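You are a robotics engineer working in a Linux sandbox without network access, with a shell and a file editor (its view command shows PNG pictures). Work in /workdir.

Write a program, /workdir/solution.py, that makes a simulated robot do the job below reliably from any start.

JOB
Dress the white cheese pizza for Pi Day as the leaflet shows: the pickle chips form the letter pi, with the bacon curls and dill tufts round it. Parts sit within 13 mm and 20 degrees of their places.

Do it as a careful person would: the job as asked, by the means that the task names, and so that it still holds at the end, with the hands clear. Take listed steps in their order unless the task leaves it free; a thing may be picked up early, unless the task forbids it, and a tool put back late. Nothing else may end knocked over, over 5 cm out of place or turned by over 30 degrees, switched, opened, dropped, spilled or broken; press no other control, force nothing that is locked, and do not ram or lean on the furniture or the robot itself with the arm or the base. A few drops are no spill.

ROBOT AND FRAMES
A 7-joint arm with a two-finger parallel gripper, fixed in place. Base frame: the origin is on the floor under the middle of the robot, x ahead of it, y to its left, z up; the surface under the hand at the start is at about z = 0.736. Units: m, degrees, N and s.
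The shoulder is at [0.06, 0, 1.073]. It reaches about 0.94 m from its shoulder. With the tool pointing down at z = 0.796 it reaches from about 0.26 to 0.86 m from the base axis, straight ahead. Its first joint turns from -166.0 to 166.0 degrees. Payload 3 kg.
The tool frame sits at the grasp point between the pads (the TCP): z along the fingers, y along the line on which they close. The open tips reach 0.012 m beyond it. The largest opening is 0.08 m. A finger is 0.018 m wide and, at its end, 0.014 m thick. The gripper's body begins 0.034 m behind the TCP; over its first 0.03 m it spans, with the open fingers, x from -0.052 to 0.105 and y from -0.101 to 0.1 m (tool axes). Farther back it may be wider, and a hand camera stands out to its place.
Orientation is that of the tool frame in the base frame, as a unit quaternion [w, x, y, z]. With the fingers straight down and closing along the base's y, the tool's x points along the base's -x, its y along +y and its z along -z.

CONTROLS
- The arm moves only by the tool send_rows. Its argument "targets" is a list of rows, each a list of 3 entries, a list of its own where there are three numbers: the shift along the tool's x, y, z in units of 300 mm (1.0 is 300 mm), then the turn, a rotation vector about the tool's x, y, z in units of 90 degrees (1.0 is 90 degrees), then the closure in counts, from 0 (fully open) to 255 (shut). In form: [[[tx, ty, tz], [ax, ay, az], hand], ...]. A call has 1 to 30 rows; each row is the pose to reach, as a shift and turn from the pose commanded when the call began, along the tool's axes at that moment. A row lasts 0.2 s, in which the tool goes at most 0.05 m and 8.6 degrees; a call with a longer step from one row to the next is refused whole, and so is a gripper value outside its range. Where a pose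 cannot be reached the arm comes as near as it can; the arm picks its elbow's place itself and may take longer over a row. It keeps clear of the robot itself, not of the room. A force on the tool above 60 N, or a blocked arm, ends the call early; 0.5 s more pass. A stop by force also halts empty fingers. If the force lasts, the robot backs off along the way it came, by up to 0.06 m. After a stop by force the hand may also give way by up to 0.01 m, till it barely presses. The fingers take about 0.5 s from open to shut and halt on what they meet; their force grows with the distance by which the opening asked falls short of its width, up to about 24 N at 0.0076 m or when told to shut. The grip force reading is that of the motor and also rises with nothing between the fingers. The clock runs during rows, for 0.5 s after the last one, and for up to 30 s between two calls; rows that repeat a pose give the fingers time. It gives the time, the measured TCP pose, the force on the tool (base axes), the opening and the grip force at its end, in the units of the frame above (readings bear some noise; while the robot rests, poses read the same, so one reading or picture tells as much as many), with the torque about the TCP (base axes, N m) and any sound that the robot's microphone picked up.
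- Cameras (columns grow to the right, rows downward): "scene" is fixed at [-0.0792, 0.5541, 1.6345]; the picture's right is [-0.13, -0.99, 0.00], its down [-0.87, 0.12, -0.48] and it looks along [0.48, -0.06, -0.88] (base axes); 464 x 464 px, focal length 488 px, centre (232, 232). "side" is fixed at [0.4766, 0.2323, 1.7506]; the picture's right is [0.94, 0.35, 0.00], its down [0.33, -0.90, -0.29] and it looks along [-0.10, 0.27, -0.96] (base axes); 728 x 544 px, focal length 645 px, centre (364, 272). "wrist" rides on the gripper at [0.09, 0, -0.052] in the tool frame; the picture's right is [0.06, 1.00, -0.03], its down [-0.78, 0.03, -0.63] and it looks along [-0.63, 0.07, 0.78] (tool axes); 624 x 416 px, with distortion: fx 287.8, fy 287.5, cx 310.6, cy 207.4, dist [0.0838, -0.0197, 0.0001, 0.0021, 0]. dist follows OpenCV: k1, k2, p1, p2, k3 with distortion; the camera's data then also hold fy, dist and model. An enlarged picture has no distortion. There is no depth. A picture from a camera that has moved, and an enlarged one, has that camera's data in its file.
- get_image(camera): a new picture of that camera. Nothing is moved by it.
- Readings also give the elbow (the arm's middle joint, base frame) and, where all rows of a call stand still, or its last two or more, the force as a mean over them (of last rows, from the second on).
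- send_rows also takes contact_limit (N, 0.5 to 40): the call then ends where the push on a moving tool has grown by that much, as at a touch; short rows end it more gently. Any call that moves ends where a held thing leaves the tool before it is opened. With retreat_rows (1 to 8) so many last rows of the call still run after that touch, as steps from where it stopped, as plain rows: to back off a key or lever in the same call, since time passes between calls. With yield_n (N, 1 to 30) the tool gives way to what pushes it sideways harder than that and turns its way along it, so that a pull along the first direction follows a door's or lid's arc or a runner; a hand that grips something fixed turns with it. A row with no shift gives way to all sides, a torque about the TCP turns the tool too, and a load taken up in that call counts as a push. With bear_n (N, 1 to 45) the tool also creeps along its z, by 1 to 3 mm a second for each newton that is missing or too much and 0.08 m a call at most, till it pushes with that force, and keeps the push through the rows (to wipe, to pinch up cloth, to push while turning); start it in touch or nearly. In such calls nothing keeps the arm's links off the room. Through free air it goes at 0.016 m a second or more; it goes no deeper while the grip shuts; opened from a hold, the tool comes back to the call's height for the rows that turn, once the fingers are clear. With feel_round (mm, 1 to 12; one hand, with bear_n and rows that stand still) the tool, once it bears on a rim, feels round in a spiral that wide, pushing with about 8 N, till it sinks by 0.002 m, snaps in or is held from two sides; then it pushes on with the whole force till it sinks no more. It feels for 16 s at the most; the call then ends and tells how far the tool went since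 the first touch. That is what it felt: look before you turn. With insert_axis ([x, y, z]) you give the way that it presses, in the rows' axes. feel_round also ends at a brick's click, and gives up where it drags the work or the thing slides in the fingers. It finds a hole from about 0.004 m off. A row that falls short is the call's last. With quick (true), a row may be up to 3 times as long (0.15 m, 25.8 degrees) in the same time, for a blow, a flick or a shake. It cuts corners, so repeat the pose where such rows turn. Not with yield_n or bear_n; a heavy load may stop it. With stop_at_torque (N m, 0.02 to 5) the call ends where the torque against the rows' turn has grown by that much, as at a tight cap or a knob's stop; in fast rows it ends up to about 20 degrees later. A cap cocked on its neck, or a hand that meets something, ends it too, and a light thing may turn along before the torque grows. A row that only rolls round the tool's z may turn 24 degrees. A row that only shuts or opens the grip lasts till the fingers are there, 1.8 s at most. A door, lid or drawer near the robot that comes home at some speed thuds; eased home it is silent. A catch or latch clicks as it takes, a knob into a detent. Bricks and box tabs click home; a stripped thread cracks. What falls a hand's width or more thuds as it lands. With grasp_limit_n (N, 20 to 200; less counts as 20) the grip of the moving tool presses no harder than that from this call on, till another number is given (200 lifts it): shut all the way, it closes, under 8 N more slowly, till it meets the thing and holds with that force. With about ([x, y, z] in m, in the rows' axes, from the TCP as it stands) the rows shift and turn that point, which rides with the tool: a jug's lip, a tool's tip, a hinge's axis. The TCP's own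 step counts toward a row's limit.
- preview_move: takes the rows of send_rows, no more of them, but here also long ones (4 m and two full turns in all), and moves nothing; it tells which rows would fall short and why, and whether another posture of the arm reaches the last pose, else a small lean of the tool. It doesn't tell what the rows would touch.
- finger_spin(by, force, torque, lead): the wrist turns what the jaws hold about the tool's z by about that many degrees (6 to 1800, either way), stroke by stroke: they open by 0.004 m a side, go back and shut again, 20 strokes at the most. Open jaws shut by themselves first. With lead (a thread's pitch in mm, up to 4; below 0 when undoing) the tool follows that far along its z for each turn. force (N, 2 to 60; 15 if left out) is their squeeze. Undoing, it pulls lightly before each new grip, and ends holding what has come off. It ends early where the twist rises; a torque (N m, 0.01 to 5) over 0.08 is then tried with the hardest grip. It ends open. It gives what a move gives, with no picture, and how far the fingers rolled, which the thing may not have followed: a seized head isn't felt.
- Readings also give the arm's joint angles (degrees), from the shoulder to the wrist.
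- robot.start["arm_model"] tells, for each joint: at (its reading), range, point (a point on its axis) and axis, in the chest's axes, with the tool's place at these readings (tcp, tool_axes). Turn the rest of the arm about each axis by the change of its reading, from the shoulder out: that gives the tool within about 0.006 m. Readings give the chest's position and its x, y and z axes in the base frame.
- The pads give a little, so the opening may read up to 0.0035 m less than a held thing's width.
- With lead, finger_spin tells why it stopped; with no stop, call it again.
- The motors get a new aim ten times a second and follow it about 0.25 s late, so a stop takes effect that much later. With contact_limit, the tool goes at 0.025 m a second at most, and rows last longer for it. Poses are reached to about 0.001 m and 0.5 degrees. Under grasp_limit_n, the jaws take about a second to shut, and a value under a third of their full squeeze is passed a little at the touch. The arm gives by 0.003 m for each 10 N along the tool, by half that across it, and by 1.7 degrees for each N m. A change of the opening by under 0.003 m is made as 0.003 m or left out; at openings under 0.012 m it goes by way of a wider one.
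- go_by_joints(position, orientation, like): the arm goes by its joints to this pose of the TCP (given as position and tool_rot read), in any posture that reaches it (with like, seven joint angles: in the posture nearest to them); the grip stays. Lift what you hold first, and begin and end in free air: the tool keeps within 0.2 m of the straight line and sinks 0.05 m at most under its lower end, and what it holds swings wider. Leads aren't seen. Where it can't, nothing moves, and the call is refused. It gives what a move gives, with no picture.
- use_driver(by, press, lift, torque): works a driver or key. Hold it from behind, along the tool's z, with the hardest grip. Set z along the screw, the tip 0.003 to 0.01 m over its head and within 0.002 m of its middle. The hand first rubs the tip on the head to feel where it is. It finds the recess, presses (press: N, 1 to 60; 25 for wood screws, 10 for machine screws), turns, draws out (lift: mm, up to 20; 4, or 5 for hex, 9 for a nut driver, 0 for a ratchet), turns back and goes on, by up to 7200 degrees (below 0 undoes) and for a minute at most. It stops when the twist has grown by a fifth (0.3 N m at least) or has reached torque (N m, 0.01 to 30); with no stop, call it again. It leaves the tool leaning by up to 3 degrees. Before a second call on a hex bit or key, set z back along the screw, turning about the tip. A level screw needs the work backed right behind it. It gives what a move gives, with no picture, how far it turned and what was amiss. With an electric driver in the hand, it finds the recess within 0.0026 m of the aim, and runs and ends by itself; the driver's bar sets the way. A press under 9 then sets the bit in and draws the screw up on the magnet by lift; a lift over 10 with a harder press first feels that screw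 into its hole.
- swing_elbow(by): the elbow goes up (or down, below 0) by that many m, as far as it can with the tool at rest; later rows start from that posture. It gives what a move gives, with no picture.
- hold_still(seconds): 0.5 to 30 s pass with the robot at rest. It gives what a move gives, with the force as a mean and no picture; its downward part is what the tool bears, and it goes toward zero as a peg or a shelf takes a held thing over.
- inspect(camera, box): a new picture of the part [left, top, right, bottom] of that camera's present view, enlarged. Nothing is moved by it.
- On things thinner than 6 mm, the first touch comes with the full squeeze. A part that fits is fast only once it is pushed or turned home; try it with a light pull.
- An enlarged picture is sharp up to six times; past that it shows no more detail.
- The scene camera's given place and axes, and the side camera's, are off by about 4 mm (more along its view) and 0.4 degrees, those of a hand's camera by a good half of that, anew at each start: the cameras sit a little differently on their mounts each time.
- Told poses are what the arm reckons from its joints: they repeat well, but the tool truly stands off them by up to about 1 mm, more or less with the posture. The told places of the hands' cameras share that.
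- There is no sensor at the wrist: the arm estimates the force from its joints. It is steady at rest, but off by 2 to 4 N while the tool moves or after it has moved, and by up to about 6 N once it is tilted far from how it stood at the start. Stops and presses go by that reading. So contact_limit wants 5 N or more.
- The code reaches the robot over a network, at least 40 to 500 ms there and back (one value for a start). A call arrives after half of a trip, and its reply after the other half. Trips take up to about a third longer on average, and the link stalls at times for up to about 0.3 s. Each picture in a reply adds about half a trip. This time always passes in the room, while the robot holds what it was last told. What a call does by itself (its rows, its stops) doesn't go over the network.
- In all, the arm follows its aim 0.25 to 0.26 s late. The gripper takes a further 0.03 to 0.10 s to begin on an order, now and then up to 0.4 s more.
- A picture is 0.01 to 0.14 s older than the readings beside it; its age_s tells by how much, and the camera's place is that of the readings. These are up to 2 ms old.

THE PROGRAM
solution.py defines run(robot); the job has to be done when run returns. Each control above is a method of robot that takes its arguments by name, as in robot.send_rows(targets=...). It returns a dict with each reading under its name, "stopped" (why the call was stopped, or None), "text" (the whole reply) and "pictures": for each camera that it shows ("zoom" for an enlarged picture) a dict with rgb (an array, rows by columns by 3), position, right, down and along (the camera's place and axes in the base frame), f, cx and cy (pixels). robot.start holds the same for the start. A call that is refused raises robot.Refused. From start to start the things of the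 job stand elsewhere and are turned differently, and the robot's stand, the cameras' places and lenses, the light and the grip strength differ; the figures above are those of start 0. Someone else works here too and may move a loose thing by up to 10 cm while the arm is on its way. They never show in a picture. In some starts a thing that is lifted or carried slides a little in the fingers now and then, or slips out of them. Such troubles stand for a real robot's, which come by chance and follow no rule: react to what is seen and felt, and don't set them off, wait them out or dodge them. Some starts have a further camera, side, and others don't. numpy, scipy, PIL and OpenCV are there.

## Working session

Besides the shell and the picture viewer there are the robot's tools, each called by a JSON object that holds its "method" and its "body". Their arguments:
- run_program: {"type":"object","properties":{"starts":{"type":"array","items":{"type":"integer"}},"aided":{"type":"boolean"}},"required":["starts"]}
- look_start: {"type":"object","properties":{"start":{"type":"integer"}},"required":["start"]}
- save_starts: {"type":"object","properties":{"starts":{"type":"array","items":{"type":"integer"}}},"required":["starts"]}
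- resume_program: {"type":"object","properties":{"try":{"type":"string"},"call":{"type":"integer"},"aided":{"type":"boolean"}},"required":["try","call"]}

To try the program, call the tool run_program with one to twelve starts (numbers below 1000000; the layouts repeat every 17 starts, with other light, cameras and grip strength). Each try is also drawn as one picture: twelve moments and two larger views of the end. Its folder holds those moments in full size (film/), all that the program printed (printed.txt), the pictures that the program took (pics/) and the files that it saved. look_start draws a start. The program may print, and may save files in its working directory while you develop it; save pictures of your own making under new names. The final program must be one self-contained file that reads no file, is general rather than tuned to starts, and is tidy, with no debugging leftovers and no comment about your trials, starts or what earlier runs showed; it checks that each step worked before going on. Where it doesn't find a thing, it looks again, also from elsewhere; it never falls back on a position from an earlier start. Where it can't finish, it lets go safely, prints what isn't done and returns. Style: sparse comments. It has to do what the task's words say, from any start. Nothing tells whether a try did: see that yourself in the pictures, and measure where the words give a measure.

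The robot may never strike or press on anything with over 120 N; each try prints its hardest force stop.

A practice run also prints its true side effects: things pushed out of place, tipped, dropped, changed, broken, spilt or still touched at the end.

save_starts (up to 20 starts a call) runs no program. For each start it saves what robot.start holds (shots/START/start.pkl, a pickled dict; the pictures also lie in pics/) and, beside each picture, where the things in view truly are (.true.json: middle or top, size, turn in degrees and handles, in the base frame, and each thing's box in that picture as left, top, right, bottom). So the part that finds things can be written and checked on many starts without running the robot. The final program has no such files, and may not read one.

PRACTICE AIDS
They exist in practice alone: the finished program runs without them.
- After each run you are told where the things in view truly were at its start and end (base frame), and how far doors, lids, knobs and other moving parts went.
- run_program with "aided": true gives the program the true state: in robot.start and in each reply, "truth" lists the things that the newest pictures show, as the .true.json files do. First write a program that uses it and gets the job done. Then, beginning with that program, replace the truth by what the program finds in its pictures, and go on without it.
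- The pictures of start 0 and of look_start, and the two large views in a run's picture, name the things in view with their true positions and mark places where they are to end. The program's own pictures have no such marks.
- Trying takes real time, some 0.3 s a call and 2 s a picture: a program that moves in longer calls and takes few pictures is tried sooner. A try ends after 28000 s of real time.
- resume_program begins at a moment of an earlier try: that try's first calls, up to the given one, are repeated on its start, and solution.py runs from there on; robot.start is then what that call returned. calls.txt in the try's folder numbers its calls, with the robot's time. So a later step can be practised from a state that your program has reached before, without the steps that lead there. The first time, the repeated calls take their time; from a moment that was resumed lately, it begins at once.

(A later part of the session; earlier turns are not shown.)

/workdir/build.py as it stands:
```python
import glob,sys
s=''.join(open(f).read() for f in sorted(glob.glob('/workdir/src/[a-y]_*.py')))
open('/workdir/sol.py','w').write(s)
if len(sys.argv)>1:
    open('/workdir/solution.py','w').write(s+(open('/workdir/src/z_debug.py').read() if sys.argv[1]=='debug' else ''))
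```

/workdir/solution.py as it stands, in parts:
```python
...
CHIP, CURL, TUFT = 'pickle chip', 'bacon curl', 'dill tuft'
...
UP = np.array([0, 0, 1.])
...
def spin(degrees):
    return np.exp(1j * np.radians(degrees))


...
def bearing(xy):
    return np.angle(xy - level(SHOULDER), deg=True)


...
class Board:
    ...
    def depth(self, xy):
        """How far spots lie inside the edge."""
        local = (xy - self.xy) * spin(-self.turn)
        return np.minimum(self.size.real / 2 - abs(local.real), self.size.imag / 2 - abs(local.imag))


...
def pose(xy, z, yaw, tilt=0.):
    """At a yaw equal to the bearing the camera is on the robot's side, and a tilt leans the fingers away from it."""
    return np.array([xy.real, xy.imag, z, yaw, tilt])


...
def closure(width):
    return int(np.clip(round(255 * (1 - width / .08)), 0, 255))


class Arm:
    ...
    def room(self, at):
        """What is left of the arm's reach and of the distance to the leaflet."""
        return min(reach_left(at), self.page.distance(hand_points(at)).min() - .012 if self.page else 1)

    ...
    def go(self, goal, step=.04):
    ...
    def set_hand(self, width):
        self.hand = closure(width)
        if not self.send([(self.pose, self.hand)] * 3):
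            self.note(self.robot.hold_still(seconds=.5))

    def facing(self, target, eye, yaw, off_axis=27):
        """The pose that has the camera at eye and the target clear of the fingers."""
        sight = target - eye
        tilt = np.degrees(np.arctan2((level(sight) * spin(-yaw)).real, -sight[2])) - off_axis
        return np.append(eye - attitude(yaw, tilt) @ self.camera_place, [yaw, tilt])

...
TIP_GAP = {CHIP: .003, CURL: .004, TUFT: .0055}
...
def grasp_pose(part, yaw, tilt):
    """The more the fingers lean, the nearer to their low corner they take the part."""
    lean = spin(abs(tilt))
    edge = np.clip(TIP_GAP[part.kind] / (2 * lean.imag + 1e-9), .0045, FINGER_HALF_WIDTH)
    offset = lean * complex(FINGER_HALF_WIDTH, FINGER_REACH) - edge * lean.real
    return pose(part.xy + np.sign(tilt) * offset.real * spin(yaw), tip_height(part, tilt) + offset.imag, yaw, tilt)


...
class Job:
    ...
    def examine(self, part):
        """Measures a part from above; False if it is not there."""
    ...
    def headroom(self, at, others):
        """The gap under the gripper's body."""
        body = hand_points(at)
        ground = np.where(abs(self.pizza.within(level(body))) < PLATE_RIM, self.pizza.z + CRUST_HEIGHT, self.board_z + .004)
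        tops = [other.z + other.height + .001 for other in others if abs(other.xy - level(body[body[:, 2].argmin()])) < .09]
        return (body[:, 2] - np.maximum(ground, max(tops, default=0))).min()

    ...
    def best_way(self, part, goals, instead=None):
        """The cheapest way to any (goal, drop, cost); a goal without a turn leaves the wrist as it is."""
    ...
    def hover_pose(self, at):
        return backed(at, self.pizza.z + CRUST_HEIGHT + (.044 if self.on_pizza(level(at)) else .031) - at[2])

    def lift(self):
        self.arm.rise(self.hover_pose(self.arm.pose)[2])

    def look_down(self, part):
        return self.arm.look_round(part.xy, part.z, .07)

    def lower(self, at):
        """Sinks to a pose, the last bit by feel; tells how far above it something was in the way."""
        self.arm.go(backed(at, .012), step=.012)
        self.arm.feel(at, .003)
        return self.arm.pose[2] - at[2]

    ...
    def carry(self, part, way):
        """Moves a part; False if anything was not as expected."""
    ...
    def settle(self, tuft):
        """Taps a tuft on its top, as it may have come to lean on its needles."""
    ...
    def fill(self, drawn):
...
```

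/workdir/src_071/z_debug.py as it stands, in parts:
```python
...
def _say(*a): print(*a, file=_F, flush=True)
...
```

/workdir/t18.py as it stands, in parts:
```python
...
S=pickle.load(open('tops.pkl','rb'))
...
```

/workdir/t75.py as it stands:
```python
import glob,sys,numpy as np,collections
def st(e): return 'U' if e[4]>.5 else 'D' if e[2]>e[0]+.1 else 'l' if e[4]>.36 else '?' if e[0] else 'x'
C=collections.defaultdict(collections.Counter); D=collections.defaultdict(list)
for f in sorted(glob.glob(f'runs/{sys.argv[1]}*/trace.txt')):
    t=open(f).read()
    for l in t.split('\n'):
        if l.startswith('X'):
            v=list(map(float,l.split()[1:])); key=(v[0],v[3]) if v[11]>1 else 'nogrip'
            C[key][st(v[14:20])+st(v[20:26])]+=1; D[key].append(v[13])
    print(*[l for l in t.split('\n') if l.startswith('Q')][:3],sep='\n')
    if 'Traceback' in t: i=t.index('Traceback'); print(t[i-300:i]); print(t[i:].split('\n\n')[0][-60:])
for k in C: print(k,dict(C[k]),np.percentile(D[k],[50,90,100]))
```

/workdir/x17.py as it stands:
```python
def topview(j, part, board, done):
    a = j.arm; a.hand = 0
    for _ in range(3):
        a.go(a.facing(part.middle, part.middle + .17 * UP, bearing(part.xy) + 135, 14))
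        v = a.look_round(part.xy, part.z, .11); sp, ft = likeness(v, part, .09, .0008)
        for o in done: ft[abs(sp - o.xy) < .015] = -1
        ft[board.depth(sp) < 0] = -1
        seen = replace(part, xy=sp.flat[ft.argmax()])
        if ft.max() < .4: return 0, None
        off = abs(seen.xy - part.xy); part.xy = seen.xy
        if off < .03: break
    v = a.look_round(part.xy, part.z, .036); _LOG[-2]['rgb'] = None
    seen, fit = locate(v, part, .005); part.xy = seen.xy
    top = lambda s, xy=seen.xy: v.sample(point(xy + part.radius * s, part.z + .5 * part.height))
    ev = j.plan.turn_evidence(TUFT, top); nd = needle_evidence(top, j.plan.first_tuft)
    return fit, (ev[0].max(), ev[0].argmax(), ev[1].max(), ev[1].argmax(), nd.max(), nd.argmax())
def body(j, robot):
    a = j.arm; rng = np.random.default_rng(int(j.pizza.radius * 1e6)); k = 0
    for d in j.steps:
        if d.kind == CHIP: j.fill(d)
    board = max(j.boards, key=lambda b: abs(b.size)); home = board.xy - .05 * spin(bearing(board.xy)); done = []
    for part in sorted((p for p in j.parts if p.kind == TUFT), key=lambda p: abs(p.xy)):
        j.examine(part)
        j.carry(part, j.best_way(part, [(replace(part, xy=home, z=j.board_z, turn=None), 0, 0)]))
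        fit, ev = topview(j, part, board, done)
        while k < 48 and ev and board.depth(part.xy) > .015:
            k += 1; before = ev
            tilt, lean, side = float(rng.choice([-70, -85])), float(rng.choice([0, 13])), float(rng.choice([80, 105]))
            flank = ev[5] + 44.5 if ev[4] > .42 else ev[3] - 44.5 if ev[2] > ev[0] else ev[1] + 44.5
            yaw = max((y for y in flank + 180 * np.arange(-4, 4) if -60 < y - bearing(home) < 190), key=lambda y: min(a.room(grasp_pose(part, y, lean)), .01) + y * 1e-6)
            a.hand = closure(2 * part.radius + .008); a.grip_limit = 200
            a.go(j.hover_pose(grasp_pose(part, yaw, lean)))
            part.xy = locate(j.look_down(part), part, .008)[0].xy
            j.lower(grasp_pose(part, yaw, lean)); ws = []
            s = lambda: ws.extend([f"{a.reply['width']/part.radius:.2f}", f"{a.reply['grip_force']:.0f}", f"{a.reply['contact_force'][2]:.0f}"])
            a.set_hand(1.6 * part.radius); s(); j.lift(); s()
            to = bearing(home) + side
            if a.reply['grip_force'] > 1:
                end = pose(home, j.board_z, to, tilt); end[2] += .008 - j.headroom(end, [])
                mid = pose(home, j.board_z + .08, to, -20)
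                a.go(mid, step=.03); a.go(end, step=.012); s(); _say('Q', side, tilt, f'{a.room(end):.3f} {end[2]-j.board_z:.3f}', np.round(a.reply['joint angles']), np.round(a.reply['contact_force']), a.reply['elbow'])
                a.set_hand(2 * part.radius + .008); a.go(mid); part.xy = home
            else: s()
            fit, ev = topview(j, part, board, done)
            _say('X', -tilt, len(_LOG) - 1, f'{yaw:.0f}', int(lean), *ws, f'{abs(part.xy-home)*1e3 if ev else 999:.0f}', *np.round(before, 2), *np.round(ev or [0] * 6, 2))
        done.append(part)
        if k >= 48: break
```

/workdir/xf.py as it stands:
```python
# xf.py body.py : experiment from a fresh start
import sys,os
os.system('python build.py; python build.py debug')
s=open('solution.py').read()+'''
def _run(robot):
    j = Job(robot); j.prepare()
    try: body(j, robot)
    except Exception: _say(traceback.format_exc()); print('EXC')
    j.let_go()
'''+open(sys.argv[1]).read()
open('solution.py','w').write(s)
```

```bash
cd /workdir && python - <<'E'
s=open('x17.py').read(); s=s[:s.index('def body')]
s=s.replace("a.go(a.facing(part.middle, part.middle + .17 * UP, bearing(part.xy) + 135, 14))","a.go(max((a.facing(part.middle, part.middle + .17 * UP, bearing(part.xy) + q, o) for q, o in ((135, 14), (175, 14), (165, 32))), key=lambda at: min(a.room(at), .01)))")
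s=s.replace("ft[board.depth(sp) < 0] = -1","ft[board.depth(sp) < .004] = -1").replace("ft.max() < .4","ft.max() < .55")
s+='''def body(j, robot):
    a = j.arm; rng = np.random.default_rng(int(j.pizza.radius * 1e6)); k = 0
    for d in j.steps:
        if d.kind == CHIP: j.fill(d)
    board = max(j.boards, key=lambda b: abs(b.size)); home = board.xy - .05 * spin(bearing(board.xy)); done = []
    for part in sorted((p for p in j.parts if p.kind == TUFT), key=lambda p: abs(p.xy)):
      try:
        TIP_GAP[TUFT] = .0055; j.examine(part)
        j.carry(part, j.best_way(part, [(replace(part, xy=home, z=j.board_z, turn=None), 0, 0)]))
        fit, ev = topview(j, part, board, done)
        while k < 50 and ev and board.depth(part.xy) > .015:
            if ev[4] < .42 and ev[2] < .55:
                TIP_GAP[TUFT] = .0055; j.settle(part); fit, ev = topview(j, part, board, done); _say('S', ev and np.round(ev, 2))
                if not ev: break
            k += 1; before = ev; up = ev[4] > .42
            tilt, lean = (-80., 13.) if up else (float(rng.choice([-85, -93])), float(rng.choice([16, 21])))
            TIP_GAP[TUFT] = .0055 if up else .001
            flank = ev[5] + 44.5 if up else ev[3] - rng.choice([44.5, 137]) if ev[2] > ev[0] else ev[1] + 44.5
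            yaw = max((y for y in flank + 180 * np.arange(-4, 4) if -60 < y - bearing(home) < 190), key=lambda y: min(a.room(grasp_pose(part, y, lean)), .01) + rng.uniform(0, 1e-4))
            a.hand = closure(2 * part.radius + .008); a.grip_limit = 200
            a.go(j.hover_pose(grasp_pose(part, yaw, lean))); j.look_down(part)
            j.lower(grasp_pose(part, yaw, lean)); ws = []
            s = lambda: ws.extend([f"{a.reply['width']/part.radius:.2f}", f"{a.reply['grip_force']:.0f}", f"{a.reply['contact_force'][2]:.0f}"])
            a.set_hand(1.6 * part.radius); s(); j.lift(); s()
            to = bearing(home) + 95
            if a.reply['grip_force'] > 1:
                end = pose(home, j.board_z, to, tilt); end[2] += .002 - j.headroom(end, [])
                mid = pose(home, j.board_z + .08, to, -20)
                a.go(mid, step=.03); a.go(end + pose(0j, .02, 0)); a.go(end, step=.005); s(); _say('Q', tilt, f'{a.room(end):.3f} {end[2]-j.board_z:.3f}', np.round(a.reply['joint angles']), np.round(a.reply['contact_force']))
                a.set_hand(2 * part.radius + .008); a.go(end + pose(0j, .02, 0)); a.go(mid); part.xy = home
            else: s()
            fit, ev = topview(j, part, board, done)
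            _say('X', -tilt, len(_LOG) - 1, f'{(yaw - before[3]) % 360:.0f}', int(lean), *ws, f'{abs(part.xy-home)*1e3 if ev else 999:.0f}', *np.round(before, 2), *np.round(ev or [0] * 6, 2))
      except Trouble as t: _say('TROUBLE', t); a.hand = 0; a.go(pose(home, j.board_z + .15, a.pose[3]))
      done.append(part)
      if k >= 50: break
'''
open('x18.py','w').write(s)
E
python xf.py x18.py && python -m py_compile solution.py
```

```text
(no output)
```

{"method": "run_program", "body": {"starts": [103,108,109,102], "aided": true}}

```text
start 103: the program ran to its end; ended at 725 s after 419 calls; force stops 0; side effects: none; picture: runs/077_start103/film.png
truly, at the start (base frame, m): pickle chip middle [0.249, 0.598, 0.759], turned -31.0 degrees; pickle chip middle [0.204, 0.628, 0.759], turned -78.0 degrees; pickle chip middle [0.161, 0.659, 0.759], turned 161.0 degrees; pickle chip middle [0.122, 0.691, 0.759], turned -132.0 degrees; pickle chip middle [0.281, 0.643, 0.759], turned 107.0 degrees; pickle chip middle [0.238, 0.671, 0.759], turned -39.0 degrees; pickle chip middle [0.194, 0.702, 0.759], turned -16.0 degrees; pickle chip middle [0.152, 0.737, 0.759], turned 167.0 degrees; pickle chip middle [0.313, 0.685, 0.759], turned -135.0 degrees; pickle chip middle [0.271, 0.716, 0.759], turned 150.0 degrees; pickle chip middle [0.226, 0.745, 0.759], turned -35.0 degrees; pickle chip middle [0.183, 0.778, 0.759], turned -99.0 degrees; pickle chip middle [0.344, 0.726, 0.759], turned -163.0 degrees; bacon curl middle [0.595, 0.25, 0.762], turned -27.0 degrees; bacon curl middle [0.635, 0.25, 0.762], turned -61.0 degrees; bacon curl middle [0.705, 0.317, 0.762], turned 167.0 degrees
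truly, at the end (base frame, m): pickle chip middle [0.491, 0.585, 0.779], turned -96.0 degrees; pickle chip middle [0.516, 0.561, 0.779], turned -94.0 degrees; pickle chip middle [0.396, 0.455, 0.779], turned 81.0 degrees; pickle chip middle [0.449, 0.539, 0.779], turned -97.0 degrees; pickle chip middle [0.411, 0.487, 0.779], turned 85.0 degrees; pickle chip middle [0.42, 0.549, 0.779], turned -96.0 degrees; pickle chip middle [0.509, 0.532, 0.779], turned -95.0 degrees; pickle chip middle [0.497, 0.441, 0.779], turned 84.0 degrees; pickle chip middle [0.502, 0.471, 0.779], turned -96.0 degrees; pickle chip middle [0.505, 0.502, 0.779], turned 84.0 degrees; pickle chip middle [0.471, 0.478, 0.779], turned -96.0 degrees; pickle chip middle [0.443, 0.482, 0.779], turned -94.0 degrees; pickle chip middle [0.479, 0.533, 0.779], turned -96.0 degrees; bacon curl middle [0.595, 0.25, 0.762], turned -27.0 degrees; bacon curl middle [0.635, 0.25, 0.762], turned -61.0 degrees; bacon curl middle [0.705, 0.317, 0.762], turned 167.0 degrees
EXC

start 108: the program ran to its end; ended at 442 s after 305 calls; force stops 0; side effects: none; picture: runs/077_start108/film.png
truly, at the start (base frame, m): pickle chip middle [0.291, 0.514, 0.762], turned -56.0 degrees; pickle chip middle [0.261, 0.563, 0.762], turned -104.0 degrees; pickle chip middle [0.235, 0.612, 0.762], turned 136.0 degrees; pickle chip middle [0.212, 0.659, 0.762], turned -157.0 degrees; pickle chip middle [0.34, 0.542, 0.762], turned 81.0 degrees; pickle chip middle [0.313, 0.589, 0.762], turned -64.0 degrees; pickle chip middle [0.285, 0.637, 0.762], turned -42.0 degrees; pickle chip middle [0.261, 0.689, 0.762], turned 141.0 degrees; pickle chip middle [0.39, 0.568, 0.762], turned -160.0 degrees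; pickle chip middle [0.364, 0.616, 0.762], turned 125.0 degrees; pickle chip middle [0.335, 0.664, 0.762], turned -61.0 degrees; pickle chip middle [0.309, 0.714, 0.762], turned -125.0 degrees; pickle chip middle [0.438, 0.593, 0.762], turned 172.0 degrees; bacon curl middle [0.606, 0.148, 0.765], turned -11.0 degrees; bacon curl middle [0.67, 0.201, 0.765], turned -141.0 degrees; bacon curl middle [0.687, 0.253, 0.765], turned -69.0 degrees
truly, at the end (base frame, m): pickle chip middle [0.54, 0.503, 0.784], turned -50.0 degrees; pickle chip middle [0.571, 0.503, 0.784], turned -47.0 degrees; pickle chip middle [0.558, 0.361, 0.784], turned 131.0 degrees; pickle chip middle [0.614, 0.451, 0.784], turned 130.0 degrees; pickle chip middle [0.569, 0.33, 0.784], turned 128.0 degrees; pickle chip middle [0.636, 0.426, 0.784], turned -50.0 degrees; pickle chip middle [0.593, 0.477, 0.784], turned -50.0 degrees; pickle chip middle [0.581, 0.385, 0.784], turned 132.0 degrees; pickle chip middle [0.657, 0.399, 0.784], turned 130.0 degrees; pickle chip middle [0.511, 0.42, 0.784], turned 131.0 degrees; pickle chip middle [0.569, 0.453, 0.784], turned -50.0 degrees; pickle chip middle [0.606, 0.406, 0.784], turned 130.0 degrees; pickle chip middle [0.54, 0.433, 0.784], turned 130.0 degrees; bacon curl middle [0.606, 0.148, 0.765], turned -11.0 degrees; bacon curl middle [0.67, 0.201, 0.765], turned -141.0 degrees; bacon curl middle [0.687, 0.253, 0.765], turned -69.0 degrees
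EXC

start 109: the program ran to its end; ended at 820 s after 524 calls; force stops 0; side effects: none; picture: runs/077_start109/film.png
truly, at the start (base frame, m): pickle chip middle [0.184, 0.595, 0.749], turned -35.0 degrees; pickle chip middle [0.138, 0.629, 0.749], turned -82.0 degrees; pickle chip middle [0.096, 0.664, 0.749], turned 157.0 degrees; pickle chip middle [0.058, 0.7, 0.749], turned -136.0 degrees; pickle chip middle [0.219, 0.639, 0.749], turned 103.0 degrees; pickle chip middle [0.177, 0.672, 0.749], turned -43.0 degrees; pickle chip middle [0.133, 0.707, 0.749], turned -20.0 degrees; pickle chip middle [0.092, 0.746, 0.749], turned 163.0 degrees; pickle chip middle [0.256, 0.681, 0.749], turned -138.0 degrees; pickle chip middle [0.214, 0.716, 0.749], turned 147.0 degrees; pickle chip middle [0.17, 0.749, 0.749], turned -39.0 degrees; pickle chip middle [0.127, 0.786, 0.749], turned -103.0 degrees; pickle chip middle [0.291, 0.722, 0.749], turned -166.0 degrees; bacon curl middle [0.698, 0.306, 0.752], turned -141.0 degrees; bacon curl middle [0.717, 0.363, 0.752], turned 51.0 degrees; bacon curl middle [0.74, 0.417, 0.752], turned 155.0 degrees
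truly, at the end (base frame, m): pickle chip middle [0.387, 0.543, 0.77], turned -19.0 degrees; pickle chip middle [0.419, 0.56, 0.77], turned 162.0 degrees; pickle chip middle [0.471, 0.436, 0.77], turned 160.0 degrees; pickle chip middle [0.533, 0.514, 0.77], turned 161.0 degrees; pickle chip middle [0.494, 0.415, 0.77], turned 157.0 degrees; pickle chip middle [0.447, 0.547, 0.77], turned -21.0 degrees; pickle chip middle [0.474, 0.536, 0.77], turned -18.0 degrees; pickle chip middle [0.422, 0.488, 0.77], turned 160.0 degrees; pickle chip middle [0.503, 0.526, 0.77], turned 160.0 degrees; pickle chip middle [0.405, 0.462, 0.77], turned 160.0 degrees; pickle chip middle [0.489, 0.497, 0.77], turned -20.0 degrees; pickle chip middle [0.436, 0.517, 0.77], turned 161.0 degrees; pickle chip middle [0.478, 0.467, 0.77], turned 160.0 degrees; bacon curl middle [0.698, 0.306, 0.752], turned -141.0 degrees; bacon curl middle [0.717, 0.363, 0.752], turned 51.0 degrees; bacon curl middle [0.74, 0.417, 0.752], turned 155.0 degrees

start 102: the program ran to its end; ended at 1417 s after 847 calls; force stops 0; side effects: none; picture: runs/077_start102/film.png
truly, at the start (base frame, m): pickle chip middle [0.251, 0.586, 0.749], turned -31.0 degrees; pickle chip middle [0.205, 0.617, 0.749], turned -79.0 degrees; pickle chip middle [0.163, 0.648, 0.749], turned 161.0 degrees; pickle chip middle [0.123, 0.68, 0.749], turned -132.0 degrees; pickle chip middle [0.283, 0.631, 0.749], turned 107.0 degrees; pickle chip middle [0.24, 0.66, 0.749], turned -39.0 degrees; pickle chip middle [0.196, 0.691, 0.749], turned -17.0 degrees; pickle chip middle [0.154, 0.726, 0.749], turned 167.0 degrees; pickle chip middle [0.316, 0.673, 0.749], turned -135.0 degrees; pickle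 chip middle [0.273, 0.705, 0.749], turned 150.0 degrees; pickle chip middle [0.228, 0.734, 0.749], turned -35.0 degrees; pickle chip middle [0.185, 0.767, 0.749], turned -100.0 degrees; pickle chip middle [0.347, 0.715, 0.749], turned -163.0 degrees; bacon curl middle [0.656, 0.318, 0.751], turned -23.0 degrees; bacon curl middle [0.644, 0.358, 0.751], turned 22.0 degrees; bacon curl middle [0.692, 0.418, 0.751], turned 179.0 degrees
truly, at the end (base frame, m): pickle chip middle [0.433, 0.595, 0.769], turned -36.0 degrees; pickle chip middle [0.468, 0.606, 0.769], turned -35.0 degrees; pickle chip middle [0.501, 0.449, 0.769], turned 143.0 degrees; pickle chip middle [0.514, 0.567, 0.769], turned 144.0 degrees; pickle chip middle [0.483, 0.475, 0.769], turned 145.0 degrees; pickle chip middle [0.537, 0.549, 0.769], turned -35.0 degrees; pickle chip middle [0.563, 0.531, 0.769], turned -35.0 degrees; pickle chip middle [0.453, 0.536, 0.769], turned 146.0 degrees; pickle chip middle [0.487, 0.585, 0.769], turned -34.0 degrees; pickle chip middle [0.43, 0.516, 0.769], turned 145.0 degrees; pickle chip middle [0.472, 0.558, 0.769], turned -34.0 degrees; pickle chip middle [0.5, 0.501, 0.769], turned 145.0 degrees; pickle chip middle [0.518, 0.526, 0.769], turned 145.0 degrees; bacon curl middle [0.656, 0.318, 0.751], turned -23.0 degrees; bacon curl middle [0.644, 0.358, 0.751], turned 22.0 degrees; bacon curl middle [0.692, 0.418, 0.751], turned 179.0 degrees
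```

```bash
cd /workdir && cp runs/071_start100/solution.py solution.py; python t75.py 077 | grep -v '^Q' | cut -c1-260; grep -h TROUBLE runs/077*/trace.txt | sort | uniq -c; python - <<'E'
import glob,collections
def st(e): return 'U' if e[4]>.5 else 'D' if e[2]>e[0]+.1 else 'l' if e[4]>.36 else '?' if e[0] else 'x'
C=collections.defaultdict(collections.Counter); S=collections.Counter()
for f in glob.glob('runs/077*/trace.txt'):
    for l in open(f):
        if l.startswith('X'):
            v=list(map(float,l.split()[1:]))
            if st(v[14:20])=='D': C[round(v[2]/5)*5][st(v[20:26])+('' if v[11]>1 else '-nogrip')]+=1
        if l.startswith('S ['): S[st(list(map(float,l[3:-2].split())))]+=1
for k in C: print(k,dict(C[k]))
print(S)
E
```

```text
0 drop0 @696s
    locate[pick] V130 fit 0.76 off -0.3+0.0j
  lower  [0.6808 0.214  0.7715 0.     0.    ] -> -0.0001
    #409 set_hand w19.0/19.1 f0.4 F[ 0. -1. -1.] q[ 38  46 -20 100  24  38   4]  
    locate[pick] V131 fit 0.01 off 14.7-26.1j
  pick  <tuft 0.6811,0.2140 z0.7540 t101> 0. 0. -> True

^^^^^
AttributeError: 'NoneType' object has no attribute 'z'
0 tilt0.0 drop0 @417s
    locate[pick] V91 fit 0.76 off 2.7+0.0j
  lower  [0.7025 0.1569 0.7744 0.     0.    ] -> 0.
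    #294 set_hand w21.8/20.7 f7.3 F[ 0. -0.  1.] q[ 34  47 -22  98  26  39  -2]  
    locate[pick] V92 fit 0.04 off 25.8-15.3j
  pick  <tuft 0.6998,0.1569 z0.7569 t112> 0. 0. -> True

^^^^^
AttributeError: 'NoneType' object has no attribute 'z'
(80.0, 13.0) {'UD': 12, 'UU': 1, 'U?': 2} [ 6.  29.8 40. ]
(85.0, 16.0) {'DD': 8} [23.5 28.6 30. ]
(85.0, 21.0) {'DD': 2} [27.  29.4 30. ]
nogrip {'DD': 9, 'D?': 3, 'Dx': 5, 'DU': 3, 'Dl': 1} [ 45. 999. 999.]
(93.0, 16.0) {'DD': 7} [24.  36.4 37. ]
(93.0, 21.0) {'DU': 1, 'Dx': 1, 'DD': 1} [ 36.  806.4 999. ]
225 {'D': 6, 'l-nogrip': 1, 'D-nogrip': 2, 'U-nogrip': 1, 'x-nogrip': 1}
315 {'?-nogrip': 1, 'D': 5, 'D-nogrip': 1, 'U-nogrip': 1, 'x': 1}
135 {'x-nogrip': 2, 'D': 4, 'D-nogrip': 3, 'U-nogrip': 1}
45 {'D-nogrip': 3, 'D': 3, '?-nogrip': 2, 'x-nogrip': 2, 'U': 1}
Counter({'D': 7, 'U': 2})
```

```bash
cd /workdir && cmp solution.py runs/071_start100/solution.py && echo SAME && wc -l solution.py && ls runs | tail -30 && python -c "import ast;ast.parse(open('solution.py').read())" && grep -n "open(\|pickle\|imwrite\|truth" solution.py; for s in 100 101 102 103 104 105 106 107 108 109; do echo "== $s"; cat runs/071_start$s/printed.txt | tail -5; done
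```

```text
SAME
1431 solution.py
071_start101
071_start102
071_start103
071_start104
071_start105
071_start106
071_start107
071_start108
071_start109
072_start86
072_start90
072_start94
073_start86
073_start90
073_start94
074_start101
074_start103
074_start106
074_start107
074_start64
074_start86
074_start90
074_start94
076_start104
076_start105
076_start108
077_start102
077_start103
077_start108
077_start109
16:CHIP, CURL, TUFT = 'pickle chip', 'bacon curl', 'dill tuft'
1062:        raise Trouble('the pickle chips were not found on a board')
== 100
The pizza is dressed.
== 101
Stopped, as some parts could not be put right. Not done: 1 x dill tuft.
== 102
The pizza is dressed.
== 103
The pizza is dressed.
== 104
The pizza is dressed.
== 105
The pizza is dressed.
== 106
The pizza is dressed.
== 107
The pizza is dressed.
== 108
The pizza is dressed.
== 109
The pizza is dressed.
```

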